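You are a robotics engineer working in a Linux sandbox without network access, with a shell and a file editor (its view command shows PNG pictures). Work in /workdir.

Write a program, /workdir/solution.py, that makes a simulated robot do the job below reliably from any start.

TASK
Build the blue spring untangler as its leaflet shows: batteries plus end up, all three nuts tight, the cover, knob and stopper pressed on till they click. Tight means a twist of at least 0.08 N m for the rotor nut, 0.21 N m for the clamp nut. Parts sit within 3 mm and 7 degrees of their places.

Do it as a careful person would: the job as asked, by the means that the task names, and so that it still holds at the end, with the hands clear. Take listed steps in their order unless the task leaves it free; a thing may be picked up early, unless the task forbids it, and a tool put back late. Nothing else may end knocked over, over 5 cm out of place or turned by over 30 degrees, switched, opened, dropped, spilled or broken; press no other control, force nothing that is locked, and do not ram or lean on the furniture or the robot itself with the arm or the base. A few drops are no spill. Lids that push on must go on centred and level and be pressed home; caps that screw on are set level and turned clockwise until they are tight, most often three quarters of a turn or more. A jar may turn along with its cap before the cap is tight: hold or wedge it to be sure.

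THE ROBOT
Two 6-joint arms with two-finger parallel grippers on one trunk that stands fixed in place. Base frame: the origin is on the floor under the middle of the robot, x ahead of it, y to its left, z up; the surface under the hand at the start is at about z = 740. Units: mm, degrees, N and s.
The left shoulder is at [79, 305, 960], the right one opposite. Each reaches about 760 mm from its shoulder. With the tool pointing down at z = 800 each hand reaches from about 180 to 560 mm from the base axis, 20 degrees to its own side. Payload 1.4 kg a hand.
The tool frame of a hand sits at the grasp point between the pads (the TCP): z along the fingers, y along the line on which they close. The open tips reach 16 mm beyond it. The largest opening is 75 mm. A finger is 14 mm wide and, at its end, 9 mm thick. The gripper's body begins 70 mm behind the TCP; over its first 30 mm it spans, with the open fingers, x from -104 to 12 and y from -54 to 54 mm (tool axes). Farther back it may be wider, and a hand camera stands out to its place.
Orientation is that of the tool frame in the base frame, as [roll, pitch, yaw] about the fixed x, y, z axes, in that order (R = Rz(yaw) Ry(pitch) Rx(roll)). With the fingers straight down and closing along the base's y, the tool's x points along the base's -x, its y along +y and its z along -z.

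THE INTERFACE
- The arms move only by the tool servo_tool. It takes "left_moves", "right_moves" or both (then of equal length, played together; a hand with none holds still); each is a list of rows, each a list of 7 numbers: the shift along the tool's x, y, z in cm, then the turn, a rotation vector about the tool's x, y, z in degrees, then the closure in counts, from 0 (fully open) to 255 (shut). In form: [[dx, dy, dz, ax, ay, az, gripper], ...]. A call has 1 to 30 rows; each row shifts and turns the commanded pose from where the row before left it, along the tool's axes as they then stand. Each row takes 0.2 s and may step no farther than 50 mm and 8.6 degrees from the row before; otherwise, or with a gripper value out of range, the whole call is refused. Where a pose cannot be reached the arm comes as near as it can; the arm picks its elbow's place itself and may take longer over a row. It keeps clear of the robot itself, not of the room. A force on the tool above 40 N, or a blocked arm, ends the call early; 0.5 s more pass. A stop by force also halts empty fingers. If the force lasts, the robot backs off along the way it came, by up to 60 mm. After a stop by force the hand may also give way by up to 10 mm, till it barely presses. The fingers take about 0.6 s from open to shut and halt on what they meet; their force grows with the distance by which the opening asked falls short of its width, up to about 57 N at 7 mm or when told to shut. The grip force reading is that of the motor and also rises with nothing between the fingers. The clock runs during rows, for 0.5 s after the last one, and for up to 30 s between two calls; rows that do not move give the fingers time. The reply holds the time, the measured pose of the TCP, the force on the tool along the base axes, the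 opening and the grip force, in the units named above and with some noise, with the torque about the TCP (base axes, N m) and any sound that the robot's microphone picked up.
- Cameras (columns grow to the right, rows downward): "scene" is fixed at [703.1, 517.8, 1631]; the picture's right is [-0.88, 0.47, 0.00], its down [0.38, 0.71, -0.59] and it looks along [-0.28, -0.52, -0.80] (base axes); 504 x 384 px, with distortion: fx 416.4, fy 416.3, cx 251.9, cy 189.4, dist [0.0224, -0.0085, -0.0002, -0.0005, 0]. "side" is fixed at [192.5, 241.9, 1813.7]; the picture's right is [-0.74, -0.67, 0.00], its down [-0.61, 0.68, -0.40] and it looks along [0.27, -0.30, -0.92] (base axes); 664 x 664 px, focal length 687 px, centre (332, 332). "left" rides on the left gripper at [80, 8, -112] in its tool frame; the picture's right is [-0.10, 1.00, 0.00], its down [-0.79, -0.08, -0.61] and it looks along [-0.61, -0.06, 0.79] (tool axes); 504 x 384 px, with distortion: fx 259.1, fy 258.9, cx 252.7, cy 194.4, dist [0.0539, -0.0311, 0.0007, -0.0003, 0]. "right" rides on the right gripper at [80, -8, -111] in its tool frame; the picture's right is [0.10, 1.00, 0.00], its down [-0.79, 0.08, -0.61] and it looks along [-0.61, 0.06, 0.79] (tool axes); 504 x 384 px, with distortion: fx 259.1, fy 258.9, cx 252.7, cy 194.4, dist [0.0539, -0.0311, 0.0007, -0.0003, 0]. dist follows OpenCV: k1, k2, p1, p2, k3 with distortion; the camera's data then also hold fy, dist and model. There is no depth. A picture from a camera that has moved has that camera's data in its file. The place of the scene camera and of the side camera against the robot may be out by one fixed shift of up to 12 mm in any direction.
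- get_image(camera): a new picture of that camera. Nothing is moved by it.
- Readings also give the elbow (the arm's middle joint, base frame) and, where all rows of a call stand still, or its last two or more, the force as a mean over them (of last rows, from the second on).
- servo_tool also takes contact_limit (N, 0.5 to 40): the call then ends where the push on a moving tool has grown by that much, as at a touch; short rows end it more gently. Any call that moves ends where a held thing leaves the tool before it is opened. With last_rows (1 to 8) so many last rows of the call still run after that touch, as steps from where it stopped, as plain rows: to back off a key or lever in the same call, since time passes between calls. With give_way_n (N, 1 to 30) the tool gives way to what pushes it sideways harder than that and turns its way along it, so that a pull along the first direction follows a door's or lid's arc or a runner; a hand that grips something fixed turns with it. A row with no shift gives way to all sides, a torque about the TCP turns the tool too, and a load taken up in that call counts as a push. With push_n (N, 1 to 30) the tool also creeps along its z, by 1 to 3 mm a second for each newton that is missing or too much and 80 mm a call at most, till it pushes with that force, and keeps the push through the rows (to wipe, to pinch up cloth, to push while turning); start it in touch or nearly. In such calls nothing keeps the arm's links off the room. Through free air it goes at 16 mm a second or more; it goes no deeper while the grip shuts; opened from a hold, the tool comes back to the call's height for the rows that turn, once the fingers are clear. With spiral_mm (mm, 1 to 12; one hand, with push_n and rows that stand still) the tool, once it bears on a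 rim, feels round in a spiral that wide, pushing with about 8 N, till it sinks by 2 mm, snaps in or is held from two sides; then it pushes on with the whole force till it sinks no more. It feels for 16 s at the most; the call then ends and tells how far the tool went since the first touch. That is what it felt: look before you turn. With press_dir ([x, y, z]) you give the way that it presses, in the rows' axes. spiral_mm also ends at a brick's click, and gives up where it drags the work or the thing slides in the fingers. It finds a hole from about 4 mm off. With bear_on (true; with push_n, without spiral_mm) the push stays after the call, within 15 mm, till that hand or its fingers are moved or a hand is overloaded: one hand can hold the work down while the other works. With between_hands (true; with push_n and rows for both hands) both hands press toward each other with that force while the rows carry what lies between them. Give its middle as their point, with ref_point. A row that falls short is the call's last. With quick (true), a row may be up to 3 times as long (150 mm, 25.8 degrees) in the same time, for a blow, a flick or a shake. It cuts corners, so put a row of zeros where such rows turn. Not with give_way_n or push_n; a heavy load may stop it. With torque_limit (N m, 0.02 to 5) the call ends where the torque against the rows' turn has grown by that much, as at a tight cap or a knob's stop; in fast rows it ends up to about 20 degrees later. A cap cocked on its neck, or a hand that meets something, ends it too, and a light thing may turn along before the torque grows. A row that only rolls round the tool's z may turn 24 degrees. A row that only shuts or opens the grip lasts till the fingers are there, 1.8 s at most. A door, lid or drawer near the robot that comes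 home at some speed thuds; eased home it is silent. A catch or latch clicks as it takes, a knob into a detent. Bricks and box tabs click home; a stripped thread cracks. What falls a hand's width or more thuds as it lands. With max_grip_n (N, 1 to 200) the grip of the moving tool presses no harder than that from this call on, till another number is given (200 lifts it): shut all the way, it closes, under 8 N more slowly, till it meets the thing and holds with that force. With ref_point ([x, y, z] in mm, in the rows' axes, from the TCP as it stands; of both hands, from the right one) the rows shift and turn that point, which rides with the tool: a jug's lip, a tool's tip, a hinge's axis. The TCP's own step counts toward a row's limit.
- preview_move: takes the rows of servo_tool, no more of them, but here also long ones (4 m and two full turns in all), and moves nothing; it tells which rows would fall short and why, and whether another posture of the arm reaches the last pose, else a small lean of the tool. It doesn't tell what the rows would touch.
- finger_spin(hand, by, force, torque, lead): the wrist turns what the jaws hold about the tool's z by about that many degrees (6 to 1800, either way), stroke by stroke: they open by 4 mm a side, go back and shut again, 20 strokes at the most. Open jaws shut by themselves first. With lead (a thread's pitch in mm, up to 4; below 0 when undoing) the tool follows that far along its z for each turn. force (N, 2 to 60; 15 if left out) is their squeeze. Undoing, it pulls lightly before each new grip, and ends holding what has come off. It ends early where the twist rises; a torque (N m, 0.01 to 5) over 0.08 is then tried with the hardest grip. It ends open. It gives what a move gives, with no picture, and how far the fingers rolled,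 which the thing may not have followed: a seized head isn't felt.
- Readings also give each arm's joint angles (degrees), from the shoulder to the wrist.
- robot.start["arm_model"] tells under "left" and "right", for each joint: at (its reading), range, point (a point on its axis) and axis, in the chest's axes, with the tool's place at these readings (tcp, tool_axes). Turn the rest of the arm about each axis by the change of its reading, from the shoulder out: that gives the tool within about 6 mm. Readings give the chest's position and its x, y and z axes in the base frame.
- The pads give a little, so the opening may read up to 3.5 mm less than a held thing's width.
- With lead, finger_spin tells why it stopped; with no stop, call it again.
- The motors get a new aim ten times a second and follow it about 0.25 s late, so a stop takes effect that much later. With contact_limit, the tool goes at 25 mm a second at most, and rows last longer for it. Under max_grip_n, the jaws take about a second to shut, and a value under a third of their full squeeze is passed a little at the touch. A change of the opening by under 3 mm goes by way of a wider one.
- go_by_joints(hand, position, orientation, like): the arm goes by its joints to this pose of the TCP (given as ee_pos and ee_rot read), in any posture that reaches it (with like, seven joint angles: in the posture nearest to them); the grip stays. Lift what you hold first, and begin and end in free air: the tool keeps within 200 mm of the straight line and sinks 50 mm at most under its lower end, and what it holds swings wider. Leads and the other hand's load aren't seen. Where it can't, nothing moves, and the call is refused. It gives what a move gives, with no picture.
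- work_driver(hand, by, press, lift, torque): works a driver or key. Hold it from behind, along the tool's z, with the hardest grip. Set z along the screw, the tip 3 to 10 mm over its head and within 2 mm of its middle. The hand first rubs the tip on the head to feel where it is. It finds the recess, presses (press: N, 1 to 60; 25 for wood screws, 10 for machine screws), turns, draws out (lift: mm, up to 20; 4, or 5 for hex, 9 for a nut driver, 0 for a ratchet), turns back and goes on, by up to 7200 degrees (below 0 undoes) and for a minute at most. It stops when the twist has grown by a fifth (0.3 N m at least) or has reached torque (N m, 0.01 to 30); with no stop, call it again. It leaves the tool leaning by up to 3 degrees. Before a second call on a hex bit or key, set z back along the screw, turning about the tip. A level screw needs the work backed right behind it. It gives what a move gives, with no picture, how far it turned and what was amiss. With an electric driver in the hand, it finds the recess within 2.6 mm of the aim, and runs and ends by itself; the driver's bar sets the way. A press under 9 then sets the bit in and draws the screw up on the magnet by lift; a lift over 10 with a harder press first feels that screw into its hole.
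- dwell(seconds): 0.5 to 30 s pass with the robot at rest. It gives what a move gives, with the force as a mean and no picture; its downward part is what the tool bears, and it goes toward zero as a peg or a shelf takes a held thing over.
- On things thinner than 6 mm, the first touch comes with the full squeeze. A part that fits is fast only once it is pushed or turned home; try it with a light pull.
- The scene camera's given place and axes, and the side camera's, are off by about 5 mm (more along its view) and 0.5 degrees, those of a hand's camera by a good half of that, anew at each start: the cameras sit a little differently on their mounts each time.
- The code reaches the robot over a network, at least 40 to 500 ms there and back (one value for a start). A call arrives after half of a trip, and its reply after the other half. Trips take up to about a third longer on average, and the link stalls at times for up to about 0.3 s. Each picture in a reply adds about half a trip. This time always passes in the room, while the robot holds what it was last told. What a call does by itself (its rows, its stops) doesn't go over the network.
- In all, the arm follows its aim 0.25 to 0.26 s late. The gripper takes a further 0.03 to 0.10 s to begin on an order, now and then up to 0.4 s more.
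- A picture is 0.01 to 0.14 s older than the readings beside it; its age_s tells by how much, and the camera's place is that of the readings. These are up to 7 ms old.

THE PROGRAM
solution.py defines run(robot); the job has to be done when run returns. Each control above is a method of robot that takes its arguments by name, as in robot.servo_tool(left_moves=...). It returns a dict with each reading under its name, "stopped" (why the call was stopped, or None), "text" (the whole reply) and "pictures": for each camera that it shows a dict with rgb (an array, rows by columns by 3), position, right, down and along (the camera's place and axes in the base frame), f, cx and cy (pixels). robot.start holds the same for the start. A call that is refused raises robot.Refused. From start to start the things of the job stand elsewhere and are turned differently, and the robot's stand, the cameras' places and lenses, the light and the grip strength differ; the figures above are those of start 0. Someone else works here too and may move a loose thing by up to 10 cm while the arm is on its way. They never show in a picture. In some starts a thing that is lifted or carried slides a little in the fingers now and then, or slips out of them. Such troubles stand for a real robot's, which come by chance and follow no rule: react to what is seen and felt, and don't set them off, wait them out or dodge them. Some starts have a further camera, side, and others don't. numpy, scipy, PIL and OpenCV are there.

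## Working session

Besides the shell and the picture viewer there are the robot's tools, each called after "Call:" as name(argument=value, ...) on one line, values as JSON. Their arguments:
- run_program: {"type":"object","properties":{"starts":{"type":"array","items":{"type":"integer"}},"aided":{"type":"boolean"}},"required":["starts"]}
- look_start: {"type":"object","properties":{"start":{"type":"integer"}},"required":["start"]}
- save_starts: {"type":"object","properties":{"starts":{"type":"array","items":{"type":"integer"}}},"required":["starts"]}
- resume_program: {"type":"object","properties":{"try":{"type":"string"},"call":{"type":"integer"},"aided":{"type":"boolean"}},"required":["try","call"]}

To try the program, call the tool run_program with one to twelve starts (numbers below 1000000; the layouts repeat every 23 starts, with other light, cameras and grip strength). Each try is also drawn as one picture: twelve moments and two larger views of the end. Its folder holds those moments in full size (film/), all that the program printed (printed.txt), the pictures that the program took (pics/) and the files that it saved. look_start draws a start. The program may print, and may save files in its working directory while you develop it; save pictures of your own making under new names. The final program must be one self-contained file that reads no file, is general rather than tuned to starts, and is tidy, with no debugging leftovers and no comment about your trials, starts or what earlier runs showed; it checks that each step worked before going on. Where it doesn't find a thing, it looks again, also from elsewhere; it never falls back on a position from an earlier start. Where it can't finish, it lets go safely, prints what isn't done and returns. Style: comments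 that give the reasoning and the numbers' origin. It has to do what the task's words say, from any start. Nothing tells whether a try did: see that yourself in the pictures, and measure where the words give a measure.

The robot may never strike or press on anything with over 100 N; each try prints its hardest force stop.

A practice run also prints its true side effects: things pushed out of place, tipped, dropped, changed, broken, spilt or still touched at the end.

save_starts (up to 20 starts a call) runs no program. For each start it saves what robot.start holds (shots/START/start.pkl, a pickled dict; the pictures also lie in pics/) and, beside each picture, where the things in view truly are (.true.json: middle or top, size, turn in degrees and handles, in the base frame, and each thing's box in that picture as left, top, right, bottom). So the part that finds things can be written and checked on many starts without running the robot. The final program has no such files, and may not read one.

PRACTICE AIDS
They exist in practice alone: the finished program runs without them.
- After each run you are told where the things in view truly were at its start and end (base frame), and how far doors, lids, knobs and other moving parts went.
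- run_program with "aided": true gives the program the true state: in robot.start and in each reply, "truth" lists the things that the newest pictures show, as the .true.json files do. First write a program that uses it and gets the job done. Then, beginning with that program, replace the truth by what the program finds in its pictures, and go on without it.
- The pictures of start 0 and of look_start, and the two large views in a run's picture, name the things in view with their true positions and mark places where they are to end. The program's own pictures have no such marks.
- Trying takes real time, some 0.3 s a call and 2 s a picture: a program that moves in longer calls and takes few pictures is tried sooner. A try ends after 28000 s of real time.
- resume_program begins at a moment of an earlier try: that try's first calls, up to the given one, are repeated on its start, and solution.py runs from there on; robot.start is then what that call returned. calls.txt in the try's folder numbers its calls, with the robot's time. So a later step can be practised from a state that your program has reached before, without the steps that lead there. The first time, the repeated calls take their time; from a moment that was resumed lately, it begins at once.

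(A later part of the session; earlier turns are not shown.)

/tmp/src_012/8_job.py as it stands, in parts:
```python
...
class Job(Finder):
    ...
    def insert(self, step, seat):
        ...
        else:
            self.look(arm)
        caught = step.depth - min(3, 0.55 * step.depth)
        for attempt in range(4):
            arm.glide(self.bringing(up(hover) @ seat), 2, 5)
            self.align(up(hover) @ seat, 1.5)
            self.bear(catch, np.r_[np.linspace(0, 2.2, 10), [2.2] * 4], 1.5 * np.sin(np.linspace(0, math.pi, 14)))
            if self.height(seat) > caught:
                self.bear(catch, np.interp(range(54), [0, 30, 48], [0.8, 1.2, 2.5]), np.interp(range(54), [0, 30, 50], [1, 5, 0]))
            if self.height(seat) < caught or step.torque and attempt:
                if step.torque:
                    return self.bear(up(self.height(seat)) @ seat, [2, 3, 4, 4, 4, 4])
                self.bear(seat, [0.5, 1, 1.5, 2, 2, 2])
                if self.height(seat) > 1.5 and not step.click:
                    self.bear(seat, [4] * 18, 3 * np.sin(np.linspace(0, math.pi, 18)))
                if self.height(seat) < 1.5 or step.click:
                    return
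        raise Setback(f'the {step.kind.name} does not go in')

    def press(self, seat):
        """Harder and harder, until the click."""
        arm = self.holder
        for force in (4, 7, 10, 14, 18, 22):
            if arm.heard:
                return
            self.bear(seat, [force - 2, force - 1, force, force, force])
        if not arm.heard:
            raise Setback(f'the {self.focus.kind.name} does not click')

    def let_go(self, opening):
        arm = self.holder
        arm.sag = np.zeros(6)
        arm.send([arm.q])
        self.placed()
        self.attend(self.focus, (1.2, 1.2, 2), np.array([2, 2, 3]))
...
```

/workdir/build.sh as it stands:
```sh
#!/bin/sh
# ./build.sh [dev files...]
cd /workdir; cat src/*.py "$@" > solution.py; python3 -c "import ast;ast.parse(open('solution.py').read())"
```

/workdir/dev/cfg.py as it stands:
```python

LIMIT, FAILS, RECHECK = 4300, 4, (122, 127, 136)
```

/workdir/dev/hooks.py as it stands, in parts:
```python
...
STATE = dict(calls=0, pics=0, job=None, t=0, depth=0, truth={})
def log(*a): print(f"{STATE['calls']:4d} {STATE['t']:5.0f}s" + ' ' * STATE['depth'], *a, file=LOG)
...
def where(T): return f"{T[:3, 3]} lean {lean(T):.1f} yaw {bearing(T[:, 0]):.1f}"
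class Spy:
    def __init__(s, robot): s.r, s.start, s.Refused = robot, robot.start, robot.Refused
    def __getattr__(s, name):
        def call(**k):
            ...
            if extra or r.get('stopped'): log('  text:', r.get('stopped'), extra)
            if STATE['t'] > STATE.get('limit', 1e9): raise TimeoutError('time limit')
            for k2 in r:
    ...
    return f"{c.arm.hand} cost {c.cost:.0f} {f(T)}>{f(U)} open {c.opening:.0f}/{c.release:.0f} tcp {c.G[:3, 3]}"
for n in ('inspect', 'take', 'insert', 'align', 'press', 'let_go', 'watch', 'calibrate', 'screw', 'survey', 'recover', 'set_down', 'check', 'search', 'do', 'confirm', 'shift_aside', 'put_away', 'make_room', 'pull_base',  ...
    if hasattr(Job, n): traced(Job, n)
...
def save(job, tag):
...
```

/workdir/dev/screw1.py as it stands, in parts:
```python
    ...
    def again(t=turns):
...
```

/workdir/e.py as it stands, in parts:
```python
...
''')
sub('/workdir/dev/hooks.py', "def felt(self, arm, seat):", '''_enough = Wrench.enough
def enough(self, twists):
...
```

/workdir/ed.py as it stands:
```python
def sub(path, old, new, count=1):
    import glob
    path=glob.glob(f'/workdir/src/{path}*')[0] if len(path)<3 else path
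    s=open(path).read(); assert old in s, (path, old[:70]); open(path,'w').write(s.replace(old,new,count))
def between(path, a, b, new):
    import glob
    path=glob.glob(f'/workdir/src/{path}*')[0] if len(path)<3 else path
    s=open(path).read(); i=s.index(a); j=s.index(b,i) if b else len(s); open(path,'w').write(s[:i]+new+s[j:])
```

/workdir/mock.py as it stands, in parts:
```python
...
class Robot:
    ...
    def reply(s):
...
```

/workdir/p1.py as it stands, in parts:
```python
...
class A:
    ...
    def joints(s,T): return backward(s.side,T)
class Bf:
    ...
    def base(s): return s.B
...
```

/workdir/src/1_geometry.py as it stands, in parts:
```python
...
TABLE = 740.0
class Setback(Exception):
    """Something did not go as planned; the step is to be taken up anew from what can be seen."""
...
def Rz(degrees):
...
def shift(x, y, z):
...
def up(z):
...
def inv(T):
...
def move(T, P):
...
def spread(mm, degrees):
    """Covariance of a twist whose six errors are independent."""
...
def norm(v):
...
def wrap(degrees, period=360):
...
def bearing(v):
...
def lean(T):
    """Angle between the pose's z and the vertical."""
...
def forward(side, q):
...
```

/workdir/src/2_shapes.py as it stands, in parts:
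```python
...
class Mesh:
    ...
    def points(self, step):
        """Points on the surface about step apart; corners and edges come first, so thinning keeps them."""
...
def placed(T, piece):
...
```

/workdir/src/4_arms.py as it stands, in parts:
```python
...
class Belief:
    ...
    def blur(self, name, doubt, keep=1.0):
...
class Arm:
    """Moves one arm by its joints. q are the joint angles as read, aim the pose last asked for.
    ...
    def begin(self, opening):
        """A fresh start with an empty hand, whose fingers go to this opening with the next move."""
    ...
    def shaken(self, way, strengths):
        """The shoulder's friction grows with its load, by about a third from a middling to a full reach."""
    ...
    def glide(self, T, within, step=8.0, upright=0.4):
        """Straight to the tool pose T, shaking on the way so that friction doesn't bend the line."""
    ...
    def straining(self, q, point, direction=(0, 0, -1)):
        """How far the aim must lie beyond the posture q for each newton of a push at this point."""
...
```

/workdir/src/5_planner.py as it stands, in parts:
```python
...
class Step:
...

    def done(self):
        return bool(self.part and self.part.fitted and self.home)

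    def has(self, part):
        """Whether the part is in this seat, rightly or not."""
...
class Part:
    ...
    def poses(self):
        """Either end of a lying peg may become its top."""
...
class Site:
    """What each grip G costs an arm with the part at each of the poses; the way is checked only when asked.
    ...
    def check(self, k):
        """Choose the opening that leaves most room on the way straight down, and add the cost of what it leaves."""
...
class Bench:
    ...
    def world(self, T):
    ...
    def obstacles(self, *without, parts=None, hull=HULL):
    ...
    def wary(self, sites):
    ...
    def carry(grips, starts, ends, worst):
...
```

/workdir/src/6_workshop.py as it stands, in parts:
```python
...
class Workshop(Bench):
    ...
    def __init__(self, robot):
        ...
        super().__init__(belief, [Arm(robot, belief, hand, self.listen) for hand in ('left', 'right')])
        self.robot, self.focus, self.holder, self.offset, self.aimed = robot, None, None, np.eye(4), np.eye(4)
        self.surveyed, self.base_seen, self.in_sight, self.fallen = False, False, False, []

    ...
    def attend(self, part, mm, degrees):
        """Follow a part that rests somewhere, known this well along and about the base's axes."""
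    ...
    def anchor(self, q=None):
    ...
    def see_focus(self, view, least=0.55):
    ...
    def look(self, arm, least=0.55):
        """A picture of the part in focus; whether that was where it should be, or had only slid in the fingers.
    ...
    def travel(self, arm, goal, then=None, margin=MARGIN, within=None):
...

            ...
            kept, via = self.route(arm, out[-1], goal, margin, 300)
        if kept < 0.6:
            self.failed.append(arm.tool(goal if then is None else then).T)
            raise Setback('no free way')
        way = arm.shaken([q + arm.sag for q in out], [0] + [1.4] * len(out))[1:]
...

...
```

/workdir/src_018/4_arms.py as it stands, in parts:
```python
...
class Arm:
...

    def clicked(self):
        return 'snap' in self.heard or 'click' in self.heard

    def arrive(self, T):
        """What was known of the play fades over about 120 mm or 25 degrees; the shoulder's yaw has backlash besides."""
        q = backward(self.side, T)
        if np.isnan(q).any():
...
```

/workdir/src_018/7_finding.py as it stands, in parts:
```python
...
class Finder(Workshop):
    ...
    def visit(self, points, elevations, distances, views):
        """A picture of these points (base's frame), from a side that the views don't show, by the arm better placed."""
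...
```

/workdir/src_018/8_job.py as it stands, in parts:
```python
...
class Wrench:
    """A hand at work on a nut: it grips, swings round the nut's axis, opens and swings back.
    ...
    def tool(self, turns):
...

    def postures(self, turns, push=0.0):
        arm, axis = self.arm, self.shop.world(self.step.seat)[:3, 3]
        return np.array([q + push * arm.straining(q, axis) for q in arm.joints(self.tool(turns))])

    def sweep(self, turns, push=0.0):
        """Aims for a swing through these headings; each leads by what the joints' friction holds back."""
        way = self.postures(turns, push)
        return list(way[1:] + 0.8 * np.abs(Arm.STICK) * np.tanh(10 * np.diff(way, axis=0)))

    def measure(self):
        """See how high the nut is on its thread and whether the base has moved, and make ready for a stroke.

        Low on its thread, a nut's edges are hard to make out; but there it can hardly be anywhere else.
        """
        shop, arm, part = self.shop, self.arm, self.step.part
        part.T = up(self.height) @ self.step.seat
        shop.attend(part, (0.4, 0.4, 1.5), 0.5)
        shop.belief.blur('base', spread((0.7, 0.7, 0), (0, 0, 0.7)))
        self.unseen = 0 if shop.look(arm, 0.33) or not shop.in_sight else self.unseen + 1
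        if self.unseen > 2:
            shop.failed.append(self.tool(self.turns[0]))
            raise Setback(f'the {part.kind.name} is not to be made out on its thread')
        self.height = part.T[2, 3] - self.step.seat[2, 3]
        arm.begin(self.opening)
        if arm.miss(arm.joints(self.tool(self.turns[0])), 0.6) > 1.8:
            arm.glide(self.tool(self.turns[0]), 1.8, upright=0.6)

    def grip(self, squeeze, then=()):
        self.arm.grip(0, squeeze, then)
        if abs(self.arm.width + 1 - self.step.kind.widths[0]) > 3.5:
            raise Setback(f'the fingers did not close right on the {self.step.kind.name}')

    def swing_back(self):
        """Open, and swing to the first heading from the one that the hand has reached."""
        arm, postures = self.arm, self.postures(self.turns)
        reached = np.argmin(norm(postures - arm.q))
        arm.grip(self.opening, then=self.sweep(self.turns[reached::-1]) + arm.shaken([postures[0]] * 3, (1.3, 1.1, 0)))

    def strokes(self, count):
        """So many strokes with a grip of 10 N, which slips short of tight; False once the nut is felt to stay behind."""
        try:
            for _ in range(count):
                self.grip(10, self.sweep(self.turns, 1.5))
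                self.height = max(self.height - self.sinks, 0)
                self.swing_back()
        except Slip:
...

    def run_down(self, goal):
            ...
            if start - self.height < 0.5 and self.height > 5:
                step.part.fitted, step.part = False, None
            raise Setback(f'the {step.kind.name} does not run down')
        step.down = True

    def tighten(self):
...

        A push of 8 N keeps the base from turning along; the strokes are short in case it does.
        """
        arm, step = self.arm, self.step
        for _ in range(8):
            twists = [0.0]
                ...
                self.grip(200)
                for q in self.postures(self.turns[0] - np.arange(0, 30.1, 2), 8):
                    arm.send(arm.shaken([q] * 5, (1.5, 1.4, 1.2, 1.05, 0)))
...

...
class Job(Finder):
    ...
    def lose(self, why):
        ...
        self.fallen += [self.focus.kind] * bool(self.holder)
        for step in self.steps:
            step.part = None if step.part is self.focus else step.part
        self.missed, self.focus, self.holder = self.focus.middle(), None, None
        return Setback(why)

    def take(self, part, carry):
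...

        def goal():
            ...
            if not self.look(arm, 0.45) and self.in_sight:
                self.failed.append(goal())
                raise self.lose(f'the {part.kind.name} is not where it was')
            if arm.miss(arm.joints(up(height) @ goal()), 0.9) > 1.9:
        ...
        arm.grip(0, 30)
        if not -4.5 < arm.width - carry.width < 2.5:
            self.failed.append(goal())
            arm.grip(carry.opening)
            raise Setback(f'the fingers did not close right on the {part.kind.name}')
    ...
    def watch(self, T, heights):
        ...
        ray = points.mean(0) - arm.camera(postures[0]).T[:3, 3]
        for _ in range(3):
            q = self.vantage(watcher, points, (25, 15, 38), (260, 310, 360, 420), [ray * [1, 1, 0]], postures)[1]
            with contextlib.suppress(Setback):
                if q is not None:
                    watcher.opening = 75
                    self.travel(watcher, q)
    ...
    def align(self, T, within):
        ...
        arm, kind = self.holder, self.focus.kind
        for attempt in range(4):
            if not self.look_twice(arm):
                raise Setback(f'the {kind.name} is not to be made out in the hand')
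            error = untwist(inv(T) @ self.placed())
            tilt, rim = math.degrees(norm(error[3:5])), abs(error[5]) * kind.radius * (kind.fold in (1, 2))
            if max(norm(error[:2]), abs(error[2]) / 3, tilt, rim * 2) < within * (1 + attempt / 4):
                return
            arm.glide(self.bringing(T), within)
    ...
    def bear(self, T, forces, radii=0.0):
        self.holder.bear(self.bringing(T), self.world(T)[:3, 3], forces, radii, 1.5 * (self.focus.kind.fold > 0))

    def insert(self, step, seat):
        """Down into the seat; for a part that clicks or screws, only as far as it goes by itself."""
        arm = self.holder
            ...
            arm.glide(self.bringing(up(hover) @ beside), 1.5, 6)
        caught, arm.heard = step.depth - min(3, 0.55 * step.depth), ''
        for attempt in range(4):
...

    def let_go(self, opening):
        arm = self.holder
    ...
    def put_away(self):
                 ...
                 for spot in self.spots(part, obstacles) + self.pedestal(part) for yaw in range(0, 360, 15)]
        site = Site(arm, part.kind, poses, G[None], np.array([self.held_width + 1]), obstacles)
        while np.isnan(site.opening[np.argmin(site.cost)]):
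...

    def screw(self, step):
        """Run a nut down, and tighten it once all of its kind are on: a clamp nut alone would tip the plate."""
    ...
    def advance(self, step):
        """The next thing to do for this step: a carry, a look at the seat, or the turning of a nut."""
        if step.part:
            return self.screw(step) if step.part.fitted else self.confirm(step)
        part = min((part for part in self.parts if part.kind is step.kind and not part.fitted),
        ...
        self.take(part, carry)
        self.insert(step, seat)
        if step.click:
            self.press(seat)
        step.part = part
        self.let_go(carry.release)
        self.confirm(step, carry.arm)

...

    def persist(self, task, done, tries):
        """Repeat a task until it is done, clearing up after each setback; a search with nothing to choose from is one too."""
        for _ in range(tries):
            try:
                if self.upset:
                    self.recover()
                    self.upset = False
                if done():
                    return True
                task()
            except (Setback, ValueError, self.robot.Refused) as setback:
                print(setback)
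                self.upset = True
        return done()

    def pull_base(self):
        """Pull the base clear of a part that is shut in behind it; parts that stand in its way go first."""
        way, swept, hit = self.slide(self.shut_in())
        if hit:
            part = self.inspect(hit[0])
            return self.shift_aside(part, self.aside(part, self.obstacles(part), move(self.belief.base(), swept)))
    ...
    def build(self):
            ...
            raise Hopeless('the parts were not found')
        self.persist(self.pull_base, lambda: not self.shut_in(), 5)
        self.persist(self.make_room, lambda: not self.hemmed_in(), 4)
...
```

```bash
cd /workdir && cat -n src/2_shapes.py | sed -n 95,260p; sed -n 1,40p src/1_geometry.py; for r in runs/018*; do awk '/ take /{k=$0; sub(/.* take /,"",k)} /grip 0 w/{print k "|" $(NF-2)}' $r/log.txt; done | sort | awk -F'|' '{a[$1]=a[$1] " " $2} END{for(k in a) print k, a[k]}'
```

```text
    95	
    96	
    97	def frame(x, y, a, b, z0, z1, wall):
    98	    """A wall round a rectangle of half sides a and b, with a 1 mm lead-in."""
    99	    return block(x - a, x + a, y - b, y + b, [(0, z0), (0, z1), (wall - 1, z1), (wall, z1 - 1), (wall, z0)], tube=True)
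   100	
   101	
   102	def rod(radius, z0, z1, at=(0, 0), n=16):
   103	    return lathe([(radius, z0), (radius, z1 - 0.8), (radius - 0.8, z1)], at, n=n)
   104	
   105	
   106	def ring(outer, inner, z0, z1, at=(0, 0), n=32, arc=None):
   107	    return lathe([(outer, z0), (outer, z1), (inner + 0.6, z1), (inner, z1 - 0.6), (inner, z0)], at, True, n, arc)
   108	
   109	
   110	def toned(tone, piece):
   111	    return piece + (tone,)
   112	
   113	
   114	def placed(T, piece):
   115	    return move(T, piece[0]), piece[1]
   116	
   117	
   118	# ---------------------------------------------------------------- the kit
   119	# All sizes were measured by fitting these shapes to pictures of the kit. The base's frame lies on the
   120	# table under the rotor's shaft, with x toward the leaflet; a part's frame lies in the middle of its
   121	# underside and is turned like the base's once the part is in.
   122	
   123	CELLS, KNOB, CUP, CHUTE, POST, SOCKET = (4.4, 102.3), (-81.5, 94.2), -90.2, -49.0, 45.0, 16.0
   124	DECK, HOUSING = 10.0, 55.9
   125	
   126	BASE = Mesh(soft_box(-118, 44.7, -65.8, 132.4, 0, DECK, 1.5),
   127	            soft_box(-59.4, 37.4, -58, 58, DECK, HOUSING, 4.1),
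   128	            soft_box(-104.2, -58, 70.2, 119.8, DECK, 28.5, 4.9),
   129	            toned(0, rod(2.6, 28.5, 37.9, KNOB, 12)),
   130	            block(-32.4, 41.2, 81.5, 123.3, [(0, DECK), (0, 35.6), (4.5, 35.6), (4.5, DECK)], tube=True),
   131	            toned(0.35, frame(*CELLS, 32.3, 16.4, DECK, 42.7, 2.6)),
   132	            toned(0.35, box(2.9, 5.9, 89.8, 115, DECK, 42.2)),
   133	            frame(CUP, 0, 24.7, 26.7, DECK, 14.8, 3.4),
   134	            frame(CHUTE, 0, 8.5, 11.6, HOUSING, 63.2, 3.5),
   135	            toned(0, rod(3.8, HOUSING, 141.9, (0, POST))),
   136	            toned(0, rod(3.8, HOUSING, 141.9, (0, -POST))),
   137	            toned(0, block(-3.8, 3.8, -5.4, 5.4, [(0, HOUSING), (0, 73.7), (1, 74.7)])),
   138	            toned(0, rod(2.8, 74.7, 86.8, n=12)),
   139	            ring(31.9, 27.3, HOUSING, 63.5, n=28, arc=(-150, 150)))
   140	
   141	# What else stands on the bench, in the base's frame: the bench top, the stretch of it where the parts
   142	# lie, the parts' wooden tray, and (drawn large) the twine, the spools and the next kit.
   143	BENCH, AREA, TRAY = (-262, 300, -430, 420), (-275, 240, -415, 435), (-193, -59, -250, -106)
   144	TRAY_TOP = 9.0
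   145	FURNITURE = Mesh(box(*TRAY, 0, TRAY_TOP + 1), lathe([(50, 0), (50, 30)], (258, 338), n=16),
   146	                 box(230, 320, -520, -205, 0, 90), box(-140, 110, -600, -440, 0, 130))
   147	LEAFLET, LEAFLET_PLACE = Mesh(placed(Ry(22), box(0, 4, -215, 215, 0, 330))), shift(118, 35, 0)
   148	
   149	
   150	class Kind:
   151	    """A sort of part: its shape, its colour, and how it may be held and may lie.
   152	
   153	    fold: how many turns about z leave it the same (0: all). zone: the heights between which pads find a hold.
   154	    floor: the fingers stay above this. widths: how wide it is for each heading of the hand (degrees from the
   155	    part's x) that finds a hold; one number if all do. rests: how it may lie besides standing; rare: how it may
   156	    after a fall. flat: how far from its middle a flat side still gives a hold. wall: an open end is held by its
   157	    wall, this far from the middle. bare: above this height it is bare metal.
   158	    """
   159	
   160	    def __init__(self, name, colour, fold, zone, floor, widths, rests, *pieces, rare=(), flat=0, wall=0, bare=99):
   161	        self.name, self.colour, self.fold, self.zone, self.floor = name, colour, fold, zone, floor
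   162	        self.widths = widths if isinstance(widths, dict) else dict.fromkeys(range(0, 360, 10), widths)
   163	        self.mesh, self.flat, self.wall, self.bare = Mesh(*pieces), flat, wall, bare
   164	        self.points = self.mesh.points(3)
   165	        self.height, self.radius = self.mesh.V[:, 2].max(), norm(self.mesh.V[:, :2]).max()
   166	        self.middle = np.array([0, 0, self.height / 2])
   167	        self.rests = [self.resting(R) for R in (np.eye(4),) + rests + rare]
   168	        self.usual = self.rests[:1 + len(rests)]
   169	
   170	    def painted(self, T):
   171	        """Which faces show the kind's colour; the upright faces of steel mirror the table."""
   172	        return self.mesh.N @ T[2, :3] > 0.5 if self.colour == 'steel' else self.mesh.V[self.mesh.F, 2].min(1) < self.bare
   173	
   174	    def resting(self, R):
   175	        """The part turned by R, with its middle over the origin and its lowest point level with that."""
   176	        x, y, _ = move(R, self.middle)
   177	        return shift(-x, -y, -move(R, self.mesh.V)[:, 2].min()) @ R
   178	
   179	
   180	def oblong(across_y, across_x):
   181	    return {0: across_y, 90: across_x, 180: across_y, 270: across_x}
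   182	
   183	
   184	SIDE, OVER = Ry(90), Ry(180)
   185	SLOPE = shift(-0.7, 0, 13.2) @ Ry(-6.2)
   186	CELL = Kind('battery', 'green', 0, (33, 47), 35, 25.2, (SIDE,),
   187	            toned(0.5, lathe([(11.8, 0), (12.6, 0.8), (12.6, 37.2)])),
   188	            rod(12.62, 37.2, 48.3, n=32), lathe([(3.2, 48.3), (3.2, 50)], n=12), rare=(OVER,), bare=37)
   189	DIAL = Kind('speed knob', 'yellow', 0, (3, 15.5), 3, 25.6, (SIDE,),
   190	            lathe([(12.7, 0), (12.7, 15.8), (11.2, 17.3)]))
   191	COVER = Kind('battery cover', 'dark', 2, (6, 26), 8, {0: 39.8, 180: 39.8}, (Rx(90),),
   192	             box(-36.5, 36.5, -19.9, 19.9, 0, 27.3), flat=28)
   193	SPACER = Kind('spacer', 'yellow', 0, (1, 9.5), 2, 23.6, (),
   194	              ring(11.7, 7.2, 0, 9.9))
   195	ROTOR = Kind('rotor', 'light', 2, (1, 8.5), 2, 45.5, (),
   196	             toned(0, lathe([(22.75, 0), (22.75, 8.9)], n=48)), box(-4.1, 4.1, -5.4, 5.4, 8.9, 8.95),
   197	             *[toned(0, ring(7.1, 4.4, 8.9, 15.8, (0, y), 20)) for y in (SOCKET, -SOCKET)])
   198	ROTOR_NUT = Kind('rotor nut', 'steel', 0, (8, 17.5), 10, 17.8, (SIDE,),
   199	                 toned(0, lathe([(6.3, 0), (6.3, 7.6)], n=20)), toned(0, ring(8.9, 2.6, 7.6, 18, n=24)), rare=(OVER,))
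   200	PEG = Kind('peg', 'red', 0, (21, 31), 20.5, 8.4, (SIDE,),
   201	           lathe([(3.1, 0), (4.15, 1.1), (4.15, 31), (3.1, 32.1)], n=20))
   202	BIN = Kind('cup', 'purple', 2, (16, 35), 14, oblong(46, 42), (SIDE, Rx(90)),
   203	           block(-21, 21, -23, 23, [(0, 0), (0, 36.5), (2.9, 36.5), (2.9, 2)], 5.3, True),
   204	           box(-18, 18, -20, 20, 0, 2), rare=(OVER,), flat=10)
   205	DRUM = Kind('drum', 'yellow', 1, (38, 58), 38, 54, (),
   206	            lathe([(27, 0), (27, 59.6), (23.5, 59.6), (23.5, 0)], tube=True, n=48), box(-32, -23.5, -12.5, 12.5, 0, 7),
   207	            toned(0, lathe([(27.05, 19.8), (27.05, 39.2), (23.45, 39.2), (23.45, 19.8)], tube=True, n=9, arc=(151, 209))))
   208	SLIDE = Kind('chute', 'steel', 1, (14, 25), 13, oblong(26.3, 44), (Rx(69), Rx(-69)),
   209	             placed(SLOPE, box(-21.5, 21.5, -13.2, -9.8, 0, 12)), placed(SLOPE, box(-21.5, 21.5, 9.8, 13.2, 0, 12)),
   210	             placed(SLOPE, box(-21.5, 21.5, -9.8, 9.8, 0, 1.7)), box(-4.8, 4.8, -8.1, 8.1, 0, 14),
   211	             rare=(Ry(-32.2), Ry(44.3), OVER), wall=11.5)
   212	PLATE = Kind('plate', 'light', 2, (1, 8.5), 2, 56, (),
   213	             ring(28, 10, 0, 8.9, n=48), ring(11.2, 4, 0, 8.9, (0, POST), 24), ring(11.2, 4, 0, 8.9, (0, -POST), 24),
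   214	             box(-9.2, 9.2, 24, 39, 0, 8.9), box(-9.2, 9.2, -39, -24, 0, 8.9))
   215	CLAMP_NUT = Kind('clamp nut', 'dark', 0, (5, 16.3), 4, 28, (SIDE,),
   216	                 lathe([(9, 0), (9, 4.6)], n=24), lathe([(13.5, 4.6), (13.5, 16.7)]),
   217	                 toned(0.3, lathe([(3.85, 16.7), (3.85, 16.75)], n=16)), rare=(OVER,))
   218	HOPPER = Kind('hopper', 'red', 0, (32.5, 41.5), 26, 46.7, (Ry(68),),
   219	              lathe([(8.6, 0), (9.5, 1), (9.5, 7.8), (13.4, 7.8), (13.4, 12), (12.4, 12), (23.35, 32), (23.35, 42),
   220	                     (20.2, 42), (20.2, 32), (6.6, 12), (6.6, 0)], tube=True, n=40), rare=(OVER,))
   221	STOPPER = Kind('stopper', 'dark', 0, (14, 25), 11, 14.8, (),
   222	               lathe([(19.6, 0), (19.6, 6)]), lathe([(23.5, 6), (23.5, 9)], n=48), lathe([(6.4, 9), (7.6, 25.3)], n=24))
   223	# the box under the knob, by which the base can be pulled
   224	HANDLE = Kind('base', None, 2, (3, 16), 3, oblong(49.6, 46.2), (), box(-23.1, 23.1, -24.8, 24.8, 0, 18.5))
   225	HANDLE_PLACE = shift(-81.1, 95, DECK)
   226	
   227	
   228	# ---------------------------------------------------------------- the hand
   229	# A finger's cross sections as the hand's camera shows them: (z, front x, back x, thickness), in the tool's frame.
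   230	
   231	FINGER = ((-56, 9.7, -77, 22.8), (-35, 6.6, -44.3, 16.9), (-12, 6.9, -26.3, 7), (7, 6.2, -13.3, 4), (16.1, 5.9, -6.8, 2.5))
   232	FINGERS = [Mesh(toned(-1, loft([np.array([(a, s * 0.4, z), (a, s * (0.4 + t), z), (b, s * (0.4 + t / 2), z), (b, s * 0.4, z)])[::s]
   233	                                for z, a, b, t in FINGER]))) for s in (1, -1)]
   234	PALM = Mesh(box(-104, 12, -56, 56, -100, -56), lathe([(32, -200), (32, -100)], (-44, 0), n=10),
   235	            box(12, 92, -20, 20, -125, -98))
   236	# To the touch the hand is larger than it looks. Felt out with a rod, a finger is a stair of boxes; then come
   237	# the body, the motor and the camera. Each is (x0, x1, y0, y1, z0, z1), a finger's with y counted from its pad.
   238	STAIR = np.array([(-7, 7, 0, 9, 4, 16), (-31, 7, 0, 11.5, -14.5, 4), (-52, 7, 0, 17.5, -34.5, -14.5), (-81, 10, 0, 25, -54, -34.5)])
   239	BODY = np.array([(-112, 12, -56, 56, -100, -54), (-76, -12, -32, 32, -200, -100), (12, 92, -20, 20, -124, -100)])
   240	# the forearm and the wrist, drawn large, in the frames of the elbow and the wrist's pitch
   241	FOREARM_MESH, WRIST_MESH = Mesh(box(0, 290, -42, 42, 15, 100)), Mesh(box(-50, 50, -55, 55, -110, 40))
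   242	# The robot keeps about 12 mm from its slab; a hand that got under it could not go straight up.
   243	SLAB, KEEP_OFF = Mesh(box(100, SLAB_FRONT, -435, 435, 838, SLAB_TOP)), Mesh(box(100, SLAB_FRONT + 12, -447, 447, TABLE, SLAB_TOP + 12))
   244	# besides the tips, these can be lowest
   245	HAND_CORNERS = np.array([(x0, y, z1) for x0, *_, z1 in STAIR[1:] for y in (-45, 45)] + list(Mesh(*[box(*b) for b in BODY]).V))
   246	
   247	
   248	def fingers(width):
   249	    return FINGERS[0].at(shift(0, width / 2, 0)) + FINGERS[1].at(shift(0, -width / 2, 0))
   250	
   251	
   252	def hand_gap(P, width, opening):
   253	    """Distance to the nearest of the points P (tool frame) from a hand that opens from width to opening; negative inside."""
   254	    P, least = P[(np.abs(P - [-10, 0, -92]) < [130, 95, 140]).all(1)], 30.0
   255	    P[:, 1] = np.abs(P[:, 1])
   256	    for solid in np.vstack([STAIR + np.array([0, 0, width, opening, 0, 0]) / 2, BODY]):
   257	        gaps = np.maximum(solid[::2] - P, P - solid[1::2])
   258	        gaps = gaps[gaps.max(1) < least]
   259	        least = (norm(np.maximum(gaps, 0)) + np.minimum(gaps.max(1), 0)).min(initial=least)
   260	    return least
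"""Build the spring untangler with two soft arms, guided by the two hand cameras.

The arms read their own pose some millimetres and degrees wrong, while the parts fit with about half a
millimetre to spare. So whatever matters is measured in pictures: shapes of the base, the parts and the
fingers are laid on the edges that a camera sees, and one Kalman filter keeps what that tells about the
arms and the part in hand. One hand works; the other looks on from the side, which gives the depth that
the working hand's camera lacks. Units: mm, degrees, N. Poses are 4 x 4 matrices in the robot's base frame.
"""
import contextlib
import copy
import math
import re

import cv2
import numpy as np
from scipy.spatial import cKDTree
from scipy.spatial.transform import Rotation

TABLE = 740.0


class Setback(Exception):
    """Something did not go as planned; the step is to be taken up anew from what can be seen."""


class Slip(Setback):
    """The robot has felt a held thing move in the fingers."""


class Hopeless(Exception):
    """The job can't be finished."""


# ---------------------------------------------------------------- poses

def spin(axis, degrees):
    a, i, j = np.radians(degrees), (axis + 1) % 3, (axis + 2) % 3
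    T = np.zeros(np.shape(a) + (4, 4))
    T[..., axis, axis] = T[..., 3, 3] = 1
    T[..., i, i] = T[..., j, j] = np.cos(a)
  45.7
spacer   22.1 22.1 22.2 22.3 22.4 22.4 22.5 22.5 22.5 22.6 22.6 22.6 23.0
drum   51.5 51.9 52.0 52.0 52.1 52.1 52.1 52.1 52.2 52.2 52.2 52.6 52.9 53.1 53.2 53.2
clamp nut   25.6 25.8 25.8 25.9 25.9 25.9 25.9 26.0 26.0 26.0 26.0 26.0 26.0 26.1 26.1 26.1 26.1 26.1 26.2 26.2 26.2 26.2 26.3 26.3 26.3 26.3 26.4 26.4 26.4 26.4 26.4 26.4 26.4 26.4 26.4 26.5 26.5 26.5 26.5 26.5 26.6 26.6 26.6 26.6 26.6 26.6 26.7 26.7 26.7 26.7 26.8 26.8 26.8 26.8 26.9 27.0 27.0 27.0 27.0 27.1 28.3
speed knob   24.6 24.6 24.7 24.7 24.8 24.8 24.8 24.9 24.9 24.9 25.1
chute   24.6 24.6 24.7 24.7 24.8 24.9 24.9 24.9 25.0 25.0 25.0 25.0 25.1 25.2 41.7 41.8 43.9
stopper   13.7 13.8 13.8 13.8 13.9 13.9 14.1 14.1 14.1 14.2 14.2
rotor nut   16.1 16.1 16.2 16.4 16.4 16.4 16.4 16.5 16.6 16.7 16.7 16.7 16.8 16.8 16.8 16.8 16.8 16.8 16.8 16.8 16.9 16.9 16.9
plate   53.0 53.0 53.0 53.1 53.2 53.6 54.0 54.7 54.7 54.8 54.9 55.0
peg   45.6 45.8 7.0 7.0 7.1 7.2 7.2 7.2 7.2 7.3 7.3 7.3 7.3 7.4 7.4 7.4 7.4 7.4 7.5 7.5 7.5 7.5 7.6 7.6 7.6 7.6 7.6 7.6 7.7 7.7 7.7 7.8 7.8
hopper   44.4 44.8 44.9 45.2 45.4 45.6 45.9 45.9 46.0 46.1
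cup   41.0 44.9 44.9 44.9 45.0 45.0 45.0 45.0 45.1 45.1 45.1 45.1 45.2 45.2 45.2 45.3
battery cover   38.9 39.0 39.1 39.1 39.2 39.2 39.3 39.3 39.4 39.4 39.4 39.4 39.4 39.5 39.5 39.6 39.6 39.6 39.6 39.6
rotor   42.9 42.9 42.9 43.1 43.1 43.2 43.2 43.2 43.5 43.6 43.7 43.7 44.0 44.0 44.4 44.4 44.5 44.7 44.8 44.9
battery   24.3 24.4 24.4 24.4 24.5 24.5 24.6 24.6 24.7 24.7 24.8 24.8 24.8 24.8 24.8 24.9 24.9 24.9 25.0 25.0 25.1 25.1 25.2
```

```bash
cd /workdir && cat > e3.py <<'EOF'
from ed import *
sub('5','''    def done(self):
        return bool(self.part and self.part.fitted and self.home)
''','''    def clicked(self):
        return self.click and self.home

    def done(self):
        return bool(self.part and self.part.fitted and self.home)
''')
sub('6',"self.robot, self.focus, self.holder, self.offset, self.aimed = robot, None, None, np.eye(4), np.eye(4)","self.robot, self.focus, self.holder, self.offset, self.aimed = robot, None, None, np.eye(4), None")
sub('6','''        if kept < 0.6:
            self.failed.append(arm.tool(goal if then is None else then).T)
            raise''','''        if kept < 0.6:
            self.aimed = arm.tool(goal if then is None else then).T
            raise''')
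between('8','    def postures(self, turns','    def strokes(self','''    def postures(self, turns, push=0.0):
        arm, axis = self.arm, self.shop.world(self.step.seat)[:3, 3]
        way = arm.joints(self.tool(turns))
        return way + arm.sag + np.reshape(push, (-1, 1)) * [arm.straining(q, axis) for q in way]

    def sweep(self, turns, push=0.0):
        """Aims for a swing through these headings; each leads by what the joints' friction holds back.

        A push is gone by the end, or the hand would drop when it opens.
        """
        way = self.postures(turns, push * np.minimum(np.arange(len(turns))[::-1] / 2, 1))
        return list(way[1:] + 0.8 * np.abs(Arm.STICK) * np.tanh(10 * np.diff(way, axis=0)))

    def measure(self):
        """See how high the nut is on its thread and whether the base has moved, and make ready for a stroke.

        Low on its thread, a nut's edges are hard to make out; but there it can hardly be anywhere else.
        """
        shop, part = self.shop, self.step.part
        part.T = up(self.height) @ self.step.seat
        shop.attend(part, (0.4, 0.4, 1.5), 0.5)
        shop.belief.blur('base', spread((0.7, 0.7, 0), (0, 0, 0.7)))
        self.unseen = 0 if shop.look(self.arm, 0.33) or not shop.in_sight else self.unseen + 1
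        if self.unseen > 2:
            raise Setback(f'the {part.kind.name} is not to be made out on its thread')
        self.height, self.arm.aim = part.T[2, 3] - self.step.seat[2, 3], None
        self.make_ready(1.8)

    def make_ready(self, within):
        """Have the open fingers round the nut at the first heading; if they have caught on something, lift them first."""
        arm, T = self.arm, self.tool(self.turns[0])
        miss = arm.miss(arm.joints(T), 0.6)
        if miss > 4 and arm.tool().T[2, 3] < T[2, 3] + 4:
            arm.begin(self.opening)
            arm.glide(up(8) @ arm.tool().T, 4)
            arm.glide(up(8) @ T, 3)
        if miss > within:
            arm.aim = None
            arm.glide(T, 1.8, upright=0.6)

    def grip(self, squeeze, then=()):
        self.arm.grip(0, squeeze, then)
        if abs(self.arm.width + 1 - self.step.kind.widths[0]) > 3.5:
            raise Setback(f'the fingers did not close right on the {self.step.kind.name}')

    def swing_back(self):
        """Open, and swing to the first heading from the one that the hand has reached."""
        arm, postures = self.arm, self.postures(self.turns)
        reached = np.argmin(norm(postures - arm.q))
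        arm.grip(self.opening, then=self.sweep(self.turns[reached::-1]) + arm.shaken([postures[0]] * 3, (1.3, 1.1, 0)))

''')
sub('8','''            for _ in range(count):
                self.grip(10, self.sweep(self.turns, 1.5))
''','''            for _ in range(count):
                self.make_ready(2.6)
                self.grip(10, self.sweep(self.turns, 1.5))
''')
sub('8','        step.down = True','        step.home = True')
sub('8','''        A push of 8 N keeps the base from turning along; the strokes are short in case it does.
        """
        arm, step = self.arm, self.step
''','''        A push of 8 N keeps the base from turning along, and the strokes are short in case it does. The push is
        less where it would wind a joint up by over 8 degrees.
        """
        arm, step = self.arm, self.step
        push = min(8, 8 / np.abs(arm.straining(arm.q, arm.tool().T[:3, 3])).max())
''')
sub('8','self.postures(self.turns[0] - np.arange(0, 30.1, 2), 8)','self.postures(self.turns[0] - np.arange(0, 30.1, 2), push)')
sub('8','''        for step in self.steps:
            step.part = None if step.part is self.focus else step.part
''','''        for step in self.steps:
            if step.part is self.focus:
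                step.undo()
''')
sub('8',"step.part.fitted, step.part = False, None","step.undo()")
sub('5','''    def clicked(self):''','''    def undo(self):
        """What is in the seat counts as a loose part again."""
        self.part.fitted, self.part = False, None
        self.home = self.home and not self.pitch

    def clicked(self):''')
sub('8','''                self.failed.append(goal())
                raise self.lose''','''                raise self.lose''')
sub('8','''        if not -4.5 < arm.width - carry.width < 2.5:
            self.failed.append(goal())
''','''        if not -4.2 < arm.width - carry.width < 2:  # the pads give by up to 3.5 mm
''')
sub('8','''        self.holder.bear(self.bringing(T), self.world(T)[:3, 3], forces, radii, 1.5 * (self.focus.kind.fold > 0))''',
'''        """Push the held part down at T. One that must be turned right is wiggled: at its rim, by a third of the circling."""
        kind = self.focus.kind
        self.holder.bear(self.bringing(T), self.world(T)[:3, 3], forces, radii, 18 / kind.radius * (kind.fold > 0))''')
between('8',"        caught, arm.heard = ","    def let_go(self",'''        caught = step.depth - min(3, 0.55 * step.depth)
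        for attempt in range(4):
            arm.glide(self.bringing(up(hover) @ seat), 1.5, 6)
            self.align(up(hover) @ seat, 1.5)
            self.bear(catch, np.r_[np.linspace(0, 2.2, 10), [2.2] * 4], 1.5 * np.sin(np.linspace(0, math.pi, 14)))
            if self.height(seat) > caught:
                self.bear(catch, (1 + attempt % 2) * np.interp(range(54), [0, 30, 48], [0.8, 1.2, 2.5]),
                          np.interp(range(54), [0, 30, 50], [1, 5, 0]))
            self.belief.blur('base', spread((0.5, 0.5, 0), (0, 0, 0.2)))
            if self.height(seat) < caught or step.clicked() or step.torque and attempt:
                if step.torque:
                    return self.bear(up(self.height(seat)) @ seat, [2, 3, 4, 4, 4, 4])
                self.bear(seat, [0.5, 1, 1.5, 2, 2, 2])
                if step.click:
                    return self.press(step, seat)
                if self.height(seat) > 1.5:
                    self.bear(seat, [4] * 18, 3 * np.sin(np.linspace(0, math.pi, 18)))
                if self.height(seat) < 1.5:
                    return None
        raise Setback(f'the {step.kind.name} does not go in')

    def press(self, step, seat):
        """Harder and harder, circling a little in between in case the part sits on a rim, until the click."""
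        for force, radius in ((4, 0), (7, 0), (7, 2), (10, 0), (10, 3), (13, 0), (13, 2), (16, 0), (16, 3), (20, 0), (25, 0)):
            if not step.clicked():
                rows = np.arange(14 if radius else 5)
                self.bear(shift(*(self.placed() - seat)[:2, 3] / 2, 0) @ seat, np.minimum(force, force - 2 + rows),
                          radius * np.sin(rows / rows[-1] * math.pi))
        if not step.clicked():
            raise Setback(f'the {step.kind.name} does not click')

''')
sub('8','"""Down into the seat; for a part that clicks or screws, only as far as it goes by itself."""','"""Down into the seat, feeling round for it where the part lands on a rim; a nut goes as far as its thread."""')
between('8',"        site = Site(arm, part.kind, poses, G[None]","    def screw(self",'''        site, = self.wary([Site(arm, part.kind, poses, G[None], np.array([self.held_width + 1]), obstacles)])
        site.cost += norm((site.tools - arm.tool().T)[:, :3, 3]) / 150
        while np.isnan(site.opening[np.argmin(site.cost)]):
            site.check(np.argmin(site.cost))
        k = np.argmin(site.cost)
        if np.isinf(site.cost[k]):
            return self.lower()
        return self.set_down(inv(self.belief.base()) @ poses[k], site.opening[k])

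    def lower(self):
        """The last resort: straight down with the held part, onto whatever is under it."""
        arm, own, things = self.holder, move(self.anchor().T, self.focus.kind.points), self.obstacles(self.focus)
        under = things[cKDTree(own[:, :2]).query(things[:, :2])[0] < 4]
        with contextlib.suppress(Setback):
            arm.glide(up(min(under[:, 2].max(initial=TABLE) + 1 - own[:, 2].min(), 0)) @ arm.tool().T, 3)
        self.let_go(min(self.held_width + 12, 75))

    def find_in_seat(self, part):
        """Make out a part that was let go in its seat, from two sides."""
        self.attend(part, (1.5, 1.5, 3), np.array([3, 3, 4]))
        views, seen = [], False
        for elevations in ((50, 35), (30, 45)):
            views.append(self.visit(part.points()[::12], elevations, (170, 220, 280, 340), views))
            seen = self.see_focus(views[-1]).good or seen
        if not seen:
            raise self.lose(f'the {part.kind.name} is not to be seen in its place')

    def sits(self, step):
        """The seats leave about a millimetre of play, so a part that is farther off than a picture's error is not in."""
        T, seat, fold = step.part.T, self.seat(step), step.kind.fold
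        x, y, z = (T - seat)[:3, 3]
        turned = abs(wrap(bearing(T[:, 0]) - bearing(seat[:, 0]), 360 / fold)) if fold else 0
        return math.hypot(x, y) < 4 and abs(z) < (step.depth if step.pitch else 2.5) and lean(T) < 5.5 and turned < 6

    def confirm(self, step, arm=None):
        """See that a part let go in its seat sits right: by its click, from where the hands are, or from two other sides."""
        part, seat = step.part, self.seat(step)
        if step.clicked():
            part.T = seat
        elif not (arm and self.look_twice(arm) and self.sits(step)):
            self.find_in_seat(part)
            if not self.sits(step):
                step.undo()
                raise Setback(f'the {part.kind.name} does not sit right')
        part.T = shift(*part.T[:2, 3], (part.T if step.pitch else seat)[2, 3]) @ Rz(bearing(part.T[:, 0]))
        part.fitted, self.focus = True, None

''')
sub('8','''        if step.part:
            return self.screw(step)''','''        if step.part and step.click and not step.home:
            step.undo()  # it has popped off again
        if step.part:
            return self.screw(step)''')
sub('8','''        self.insert(step, seat)
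        if step.click:
            self.press(seat)
''','''        try:
            self.insert(step, seat)
        except Setback:
            if not step.clicked():  # the jolt of the click may itself stop the arm
                raise
''')
between('8','    def persist(self','    def pull_base','''    def persist(self, task, done, tries):
        """Repeat a task until it is done. After any setback, clear up, and be wary of the pose at which it came."""
        for _ in range(tries):
            self.aimed = None
            try:
                if self.upset:
                    self.recover()
                    self.upset = False
                if done():
                    return True
                task()
            except Hopeless:
                raise
            except Exception as setback:  # a refused call, or a search left with nothing to choose from, is one too
                print('Setback:', setback)
                self.failed += [self.aimed] * (self.aimed is not None and not isinstance(setback, Slip))
                self.upset = True
        return done()

''')
sub('8','''        for step in self.steps:
            self.do(step)
''','''        for _ in range(len(self.steps) + 4):  # a part that pops off is put on again
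            for step in [step for step in self.steps if not step.done()][:1]:
                self.do(step)
''')
sub('8','''        for _ in range(3):
            with contextlib.suppress(Setback):
                self.clear_hands()
                break
''','''        for attempt in range(4):
            with contextlib.suppress(Exception):
                if attempt > 1 and self.holder:
                    self.lower()
                self.clear_hands()
                break
''')
sub('8','''        self.persist(self.pull_base''','''        self.persist(self.pull_base''')
EOF
python3 e3.py && sed -n 295,325p src/8_job.py && cat dev/guard.py | head -5; cat p1.py
```

```text
        self.bear(T, [0.5, 1, 1, 1])
        self.let_go(opening)
        self.focus = None

    def put_away(self):
        """Set the held part down on a free spot, with the grip as it is."""
        arm, part = self.holder, self.focus
        try:
            self.withdraw(arm)
        except Setback:
            if any(step.has(part) for step in self.steps):
                return self.let_go(self.held_width + 8)  # it is stuck fast, and would drag the base along
            raise
        self.look(arm)
        G, obstacles = inv(self.anchor().T) @ arm.tool().T, self.obstacles(part)
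        rest = max(part.kind.rests, key=lambda rest: rest[2, :3] @ self.placed()[2, :3])
        poses = [self.world(spot) @ Rz(yaw) @ rest
                 for spot in self.spots(part, obstacles) + self.pedestal(part) for yaw in range(0, 360, 15)]
        site, = self.wary([Site(arm, part.kind, poses, G[None], np.array([self.held_width + 1]), obstacles)])
        site.cost += norm((site.tools - arm.tool().T)[:, :3, 3]) / 150
        while np.isnan(site.opening[np.argmin(site.cost)]):
            site.check(np.argmin(site.cost))
        k = np.argmin(site.cost)
        if np.isinf(site.cost[k]):
            return self.lower()
        return self.set_down(inv(self.belief.base()) @ poses[k], site.opening[k])

    def lower(self):
        """The last resort: straight down with the held part, onto whatever is under it."""
        arm, own, things = self.holder, move(self.anchor().T, self.focus.kind.points), self.obstacles(self.focus)
        under = things[cKDTree(own[:, :2]).query(things[:, :2])[0] < 4]

import pickle
def run(robot):
    belief = Belief(*[(hand, what) for hand in ('left', 'right') for what in ('offsets', 'mount', 'play')])
    arms = [Arm(robot, belief, h) for h in ('left', 'right')]
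import os,sys,time,pickle
for f in ('1_geometry','2_shapes','5_planner'): exec(open(f'src/{f}.py').read())
np.set_printoptions(precision=1,suppress=True,linewidth=170)
L=pickle.load(open('layouts.pkl','rb'))
KN={'battery cell':CELL,'beater peg':PEG,'spacer ring':SPACER,'beater rotor':ROTOR,'untangler drum':DRUM,'outlet chute':SLIDE,'spring cup':BIN,'drum plate':PLATE,'feed hopper':HOPPER,'battery cover':COVER,'speed knob':DIAL,'rotor nut':ROTOR_NUT,'clamp nut':CLAMP_NUT}
def true_base(s):
    x,y=L[s][0][:2,3];return shift(535.4 if x<560 else 585.4,round((y-8-54.5)/50)*50+54.5,740)
def true_pose(t):
    k=KN[t['name']];R=Rz(t['yaw']+(0 if k is CLAMP_NUT else 90))
    if t['tilt']>10: return shift(*t['centre'][:2],740)@R@k.rests[1]
    return shift(*t['centre'][:2],t['foot_top_z'][0])@R
class A:
    def __init__(s,side): s.side=side
    def joints(s,T): return backward(s.side,T)
class Bf:
    def __init__(s,B): s.B=B
    def base(s): return s.B
def desc(c):
    T=c.start@c.G;U=c.end@c.G;f=lambda T:f"{bearing(-T[:3,0]+T[:3,2]*0):.0f}/{math.degrees(math.asin(-T[2,0])):.0f}"
    return f"{'LR'[c.arm.side<0]} {c.cost:.0f} {f(T)}>{f(U)}"
if __name__=='__main__':
  for s in [int(a) for a in sys.argv[1:]] or range(23):
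    B=true_base(s);b=Bench(Bf(B),[A(1),A(-1)]);t0=time.time()
    b.parts=[Part(KN[t['name']],inv(B)@true_pose(t)) for t in L[s][1]];b.parts.append(Part(STOPPER,shift(-250,-400,0)));out=[]
    def do(p,c):
        p.T=inv(B)@c.end
        if lean(p.T)<10: p.T=shift(*p.T[:3,3])@Rz(bearing(p.T[:,0]))
    for k in range(5):
        p=b.shut_in()
        if p is None: break
        way,swept,hit=b.slide(p)
        if hit: c=b.aside(hit[0],b.obstacles(hit[0]),move(B,swept)); out.append(f'clear {hit[0].kind.name} '+desc(c)); do(hit[0],c); continue
        c=b.hauling(way); out.append(f'pull {way} '+(desc(c) if c else 'NONE'))
        B0=B; B=b.belief.B=B@shift(*way)@HANDLE_PLACE@Rz(float(os.environ.get('YAW',0)))@inv(HANDLE_PLACE); b.rebase(B0)
    for k in range(4):
        p=b.hemmed_in()
        if p is None: break
        c=b.aside(p,b.obstacles(p));out.append(f'early {p.kind.name} '+(desc(c) if c else 'NONE'))
        if c is None: break
        do(p,c)
    for st in b.steps:
        p=min([p for p in b.parts if p.kind is st.kind and not p.fitted],key=lambda p:lean(p.T));txt=[]
        for k in range(5):
            o,c,final=b.plan(p,st)
            if c is None: txt.append(f'NONE at {p.T[:2,3]} r={min(norm((B@p.T)[:2,3]-shoulder(x)[:2]) for x in (1,-1)):.0f}');break
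            txt.append(('' if o is p else o.kind.name+' ')+desc(c)+('' if np.allclose(c.G,c.reach) else ' skew%.0f'%np.degrees(norm(untwist(inv(c.G)@c.reach)[3:]))));do(o,c)
            if final: break
        p.T=b.seat(st);p.fitted=True;st.part=p
        if len(txt)>1 or c is None or c.cost>12: out.append(f"{st.kind.name}: "+' | '.join(txt))
    print(s,B[:2,3],f'{time.time()-t0:.0f}s','; '.join(out),flush=True)
```

```bash
cd /workdir && cat > e4.py <<'EOF'
from ed import *
sub('8','''            if any(step.has(part) for step in self.steps):
                return self.let_go(self.held_width + 8)  # it is stuck fast, and would drag the base along
            raise
''','''            for step in self.steps:
                if step.has(part):  # it is stuck fast, and would drag the base along
                    step.part = part
                    return self.let_go(self.held_width + 8)
            raise
''')
EOF
python3 e4.py
cat > dev/run1.py <<'EOF'

_persist = Job.persist
def persist(self, task, done, tries):
    def logged():
        try: task()
        except (Setback, Hopeless): raise
        except Exception: log(traceback.format_exc()[-900:]); raise
    return _persist(self, logged, done, tries)
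Job.persist = persist
_recover = Job.recover
def recover(self):
    try: _recover(self)
    except (Setback, Hopeless): raise
    except Exception: log(traceback.format_exc()[-900:]); raise
Job.recover = recover
_do = Job.do
def do(job, step):
    k = job.steps.index(step); save(job, step.kind.name.replace(' ', '_'))
    log('STEP', k, step.kind.name, f'cpu {time.process_time():.0f}')
    _do(job, step)
Job.do = do
_send = Arm.send
def send(s, way, *a, **k):
    try: _send(s, way, *a, **k)
    finally:
        if STATE.get('loud'):
            T = forward(s.side, s.q); want = STATE['loud'](s)
            log(f"    send {len(way)} off {(T - want)[:3, 3]} w {s.width} F {s.reply[s.hand + '_wrist_force']} lag {np.round((way[-1] - s.q) * 10)}")
Arm.send = send
_strokes = Wrench.strokes
def strokes(w, n):
    def want(arm):
        P = arm.joints(w.tool(np.linspace(w.turns[0] + 10, w.turns[-1] - 10, 100))); return forward(arm.side, P[np.nanargmin(norm(P - arm.q))])
    STATE['loud'] = want
    try: return _strokes(w, n)
    finally: STATE['loud'] = None
Wrench.strokes = strokes
def run(robot):
    robot = Spy(robot); job = Job(robot); STATE['limit'] = LIMIT
    try:
        try: job.build()
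        except Hopeless as e: print('Giving up:', e)
        job.finish()
    except (Exception, Late) as e:
        log(traceback.format_exc()[-900:]); print(repr(e))
    save(job, 'end')
    import resource
    print('cpu', round(time.process_time()), STATE['calls'], STATE['pics'], 'MB', resource.getrusage(0).ru_maxrss // 1024)
EOF
echo "
LIMIT = 4500" > dev/cfg.py
python3 - <<'EOF'
from ed import *
sub('dev/hooks.py',"raise TimeoutError('time limit')","raise Late('time limit')")
sub('dev/hooks.py',"class Spy:","class Late(BaseException): pass\nclass Spy:")
sub('dev/hooks.py',"'put_away', ","'put_away', 'lower', 'find_in_seat', ")
EOF
(python3 p1.py > p1.out 2>&1 &) ; timeout 560 python3 mock.py 10 2>&1 | tail -20; cat p1.out
```

```text
The untangler is built.
10 sim 2176s calls 655 cpu 238
0 [ 535.4 -145.5] 37s spacer: L 1 -7/10>-50/10 | R 8 50/20>90/20; rotor: L 2 -2/10>-70/10 | R 3 60/20>80/20
1 [548.  -88.9] 78s clear peg L 1 -40/10>-25/10; pull [-37.4   6.6   0. ] R 5 90/35>90/35; battery cover: L 2 -9/30>40/30 | R 8 40/52>0/52; rotor: L 3 -17/25>-30/25 | R 14 10/20>70/20; chute: R 1 -94/25>30/25 | L 4 -60/43>0/43
2 [ 535.4 -145.5] 33s battery cover: L 1 5/30>-20/30 | L 8 -20/52>0/52; rotor: L 3 -35/30>-60/30 | R 3 60/20>80/20; drum: R 4 -12/49>-70/49 | R 1 30/20>70/20
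3 [502.5 -14.5] 43s pull [-32.9 -19.    0. ] L 4 -90/20>-90/20; battery cover: L 9 -128/-15>60/-15 | L 8 60/52>-0/52; rotor: L 2 -55/10>-40/10 | R 5 50/20>70/20
```

```bash
cd /workdir && ./build.sh dev/hooks.py dev/cfg.py dev/run1.py && rm -rf src_021 && cp -r src src_021 && df -h /workdir | tail -1 && du -sh runs
```

```text
/dev/vda        252G  3.3G   78G   5% /
1.5G	runs
```

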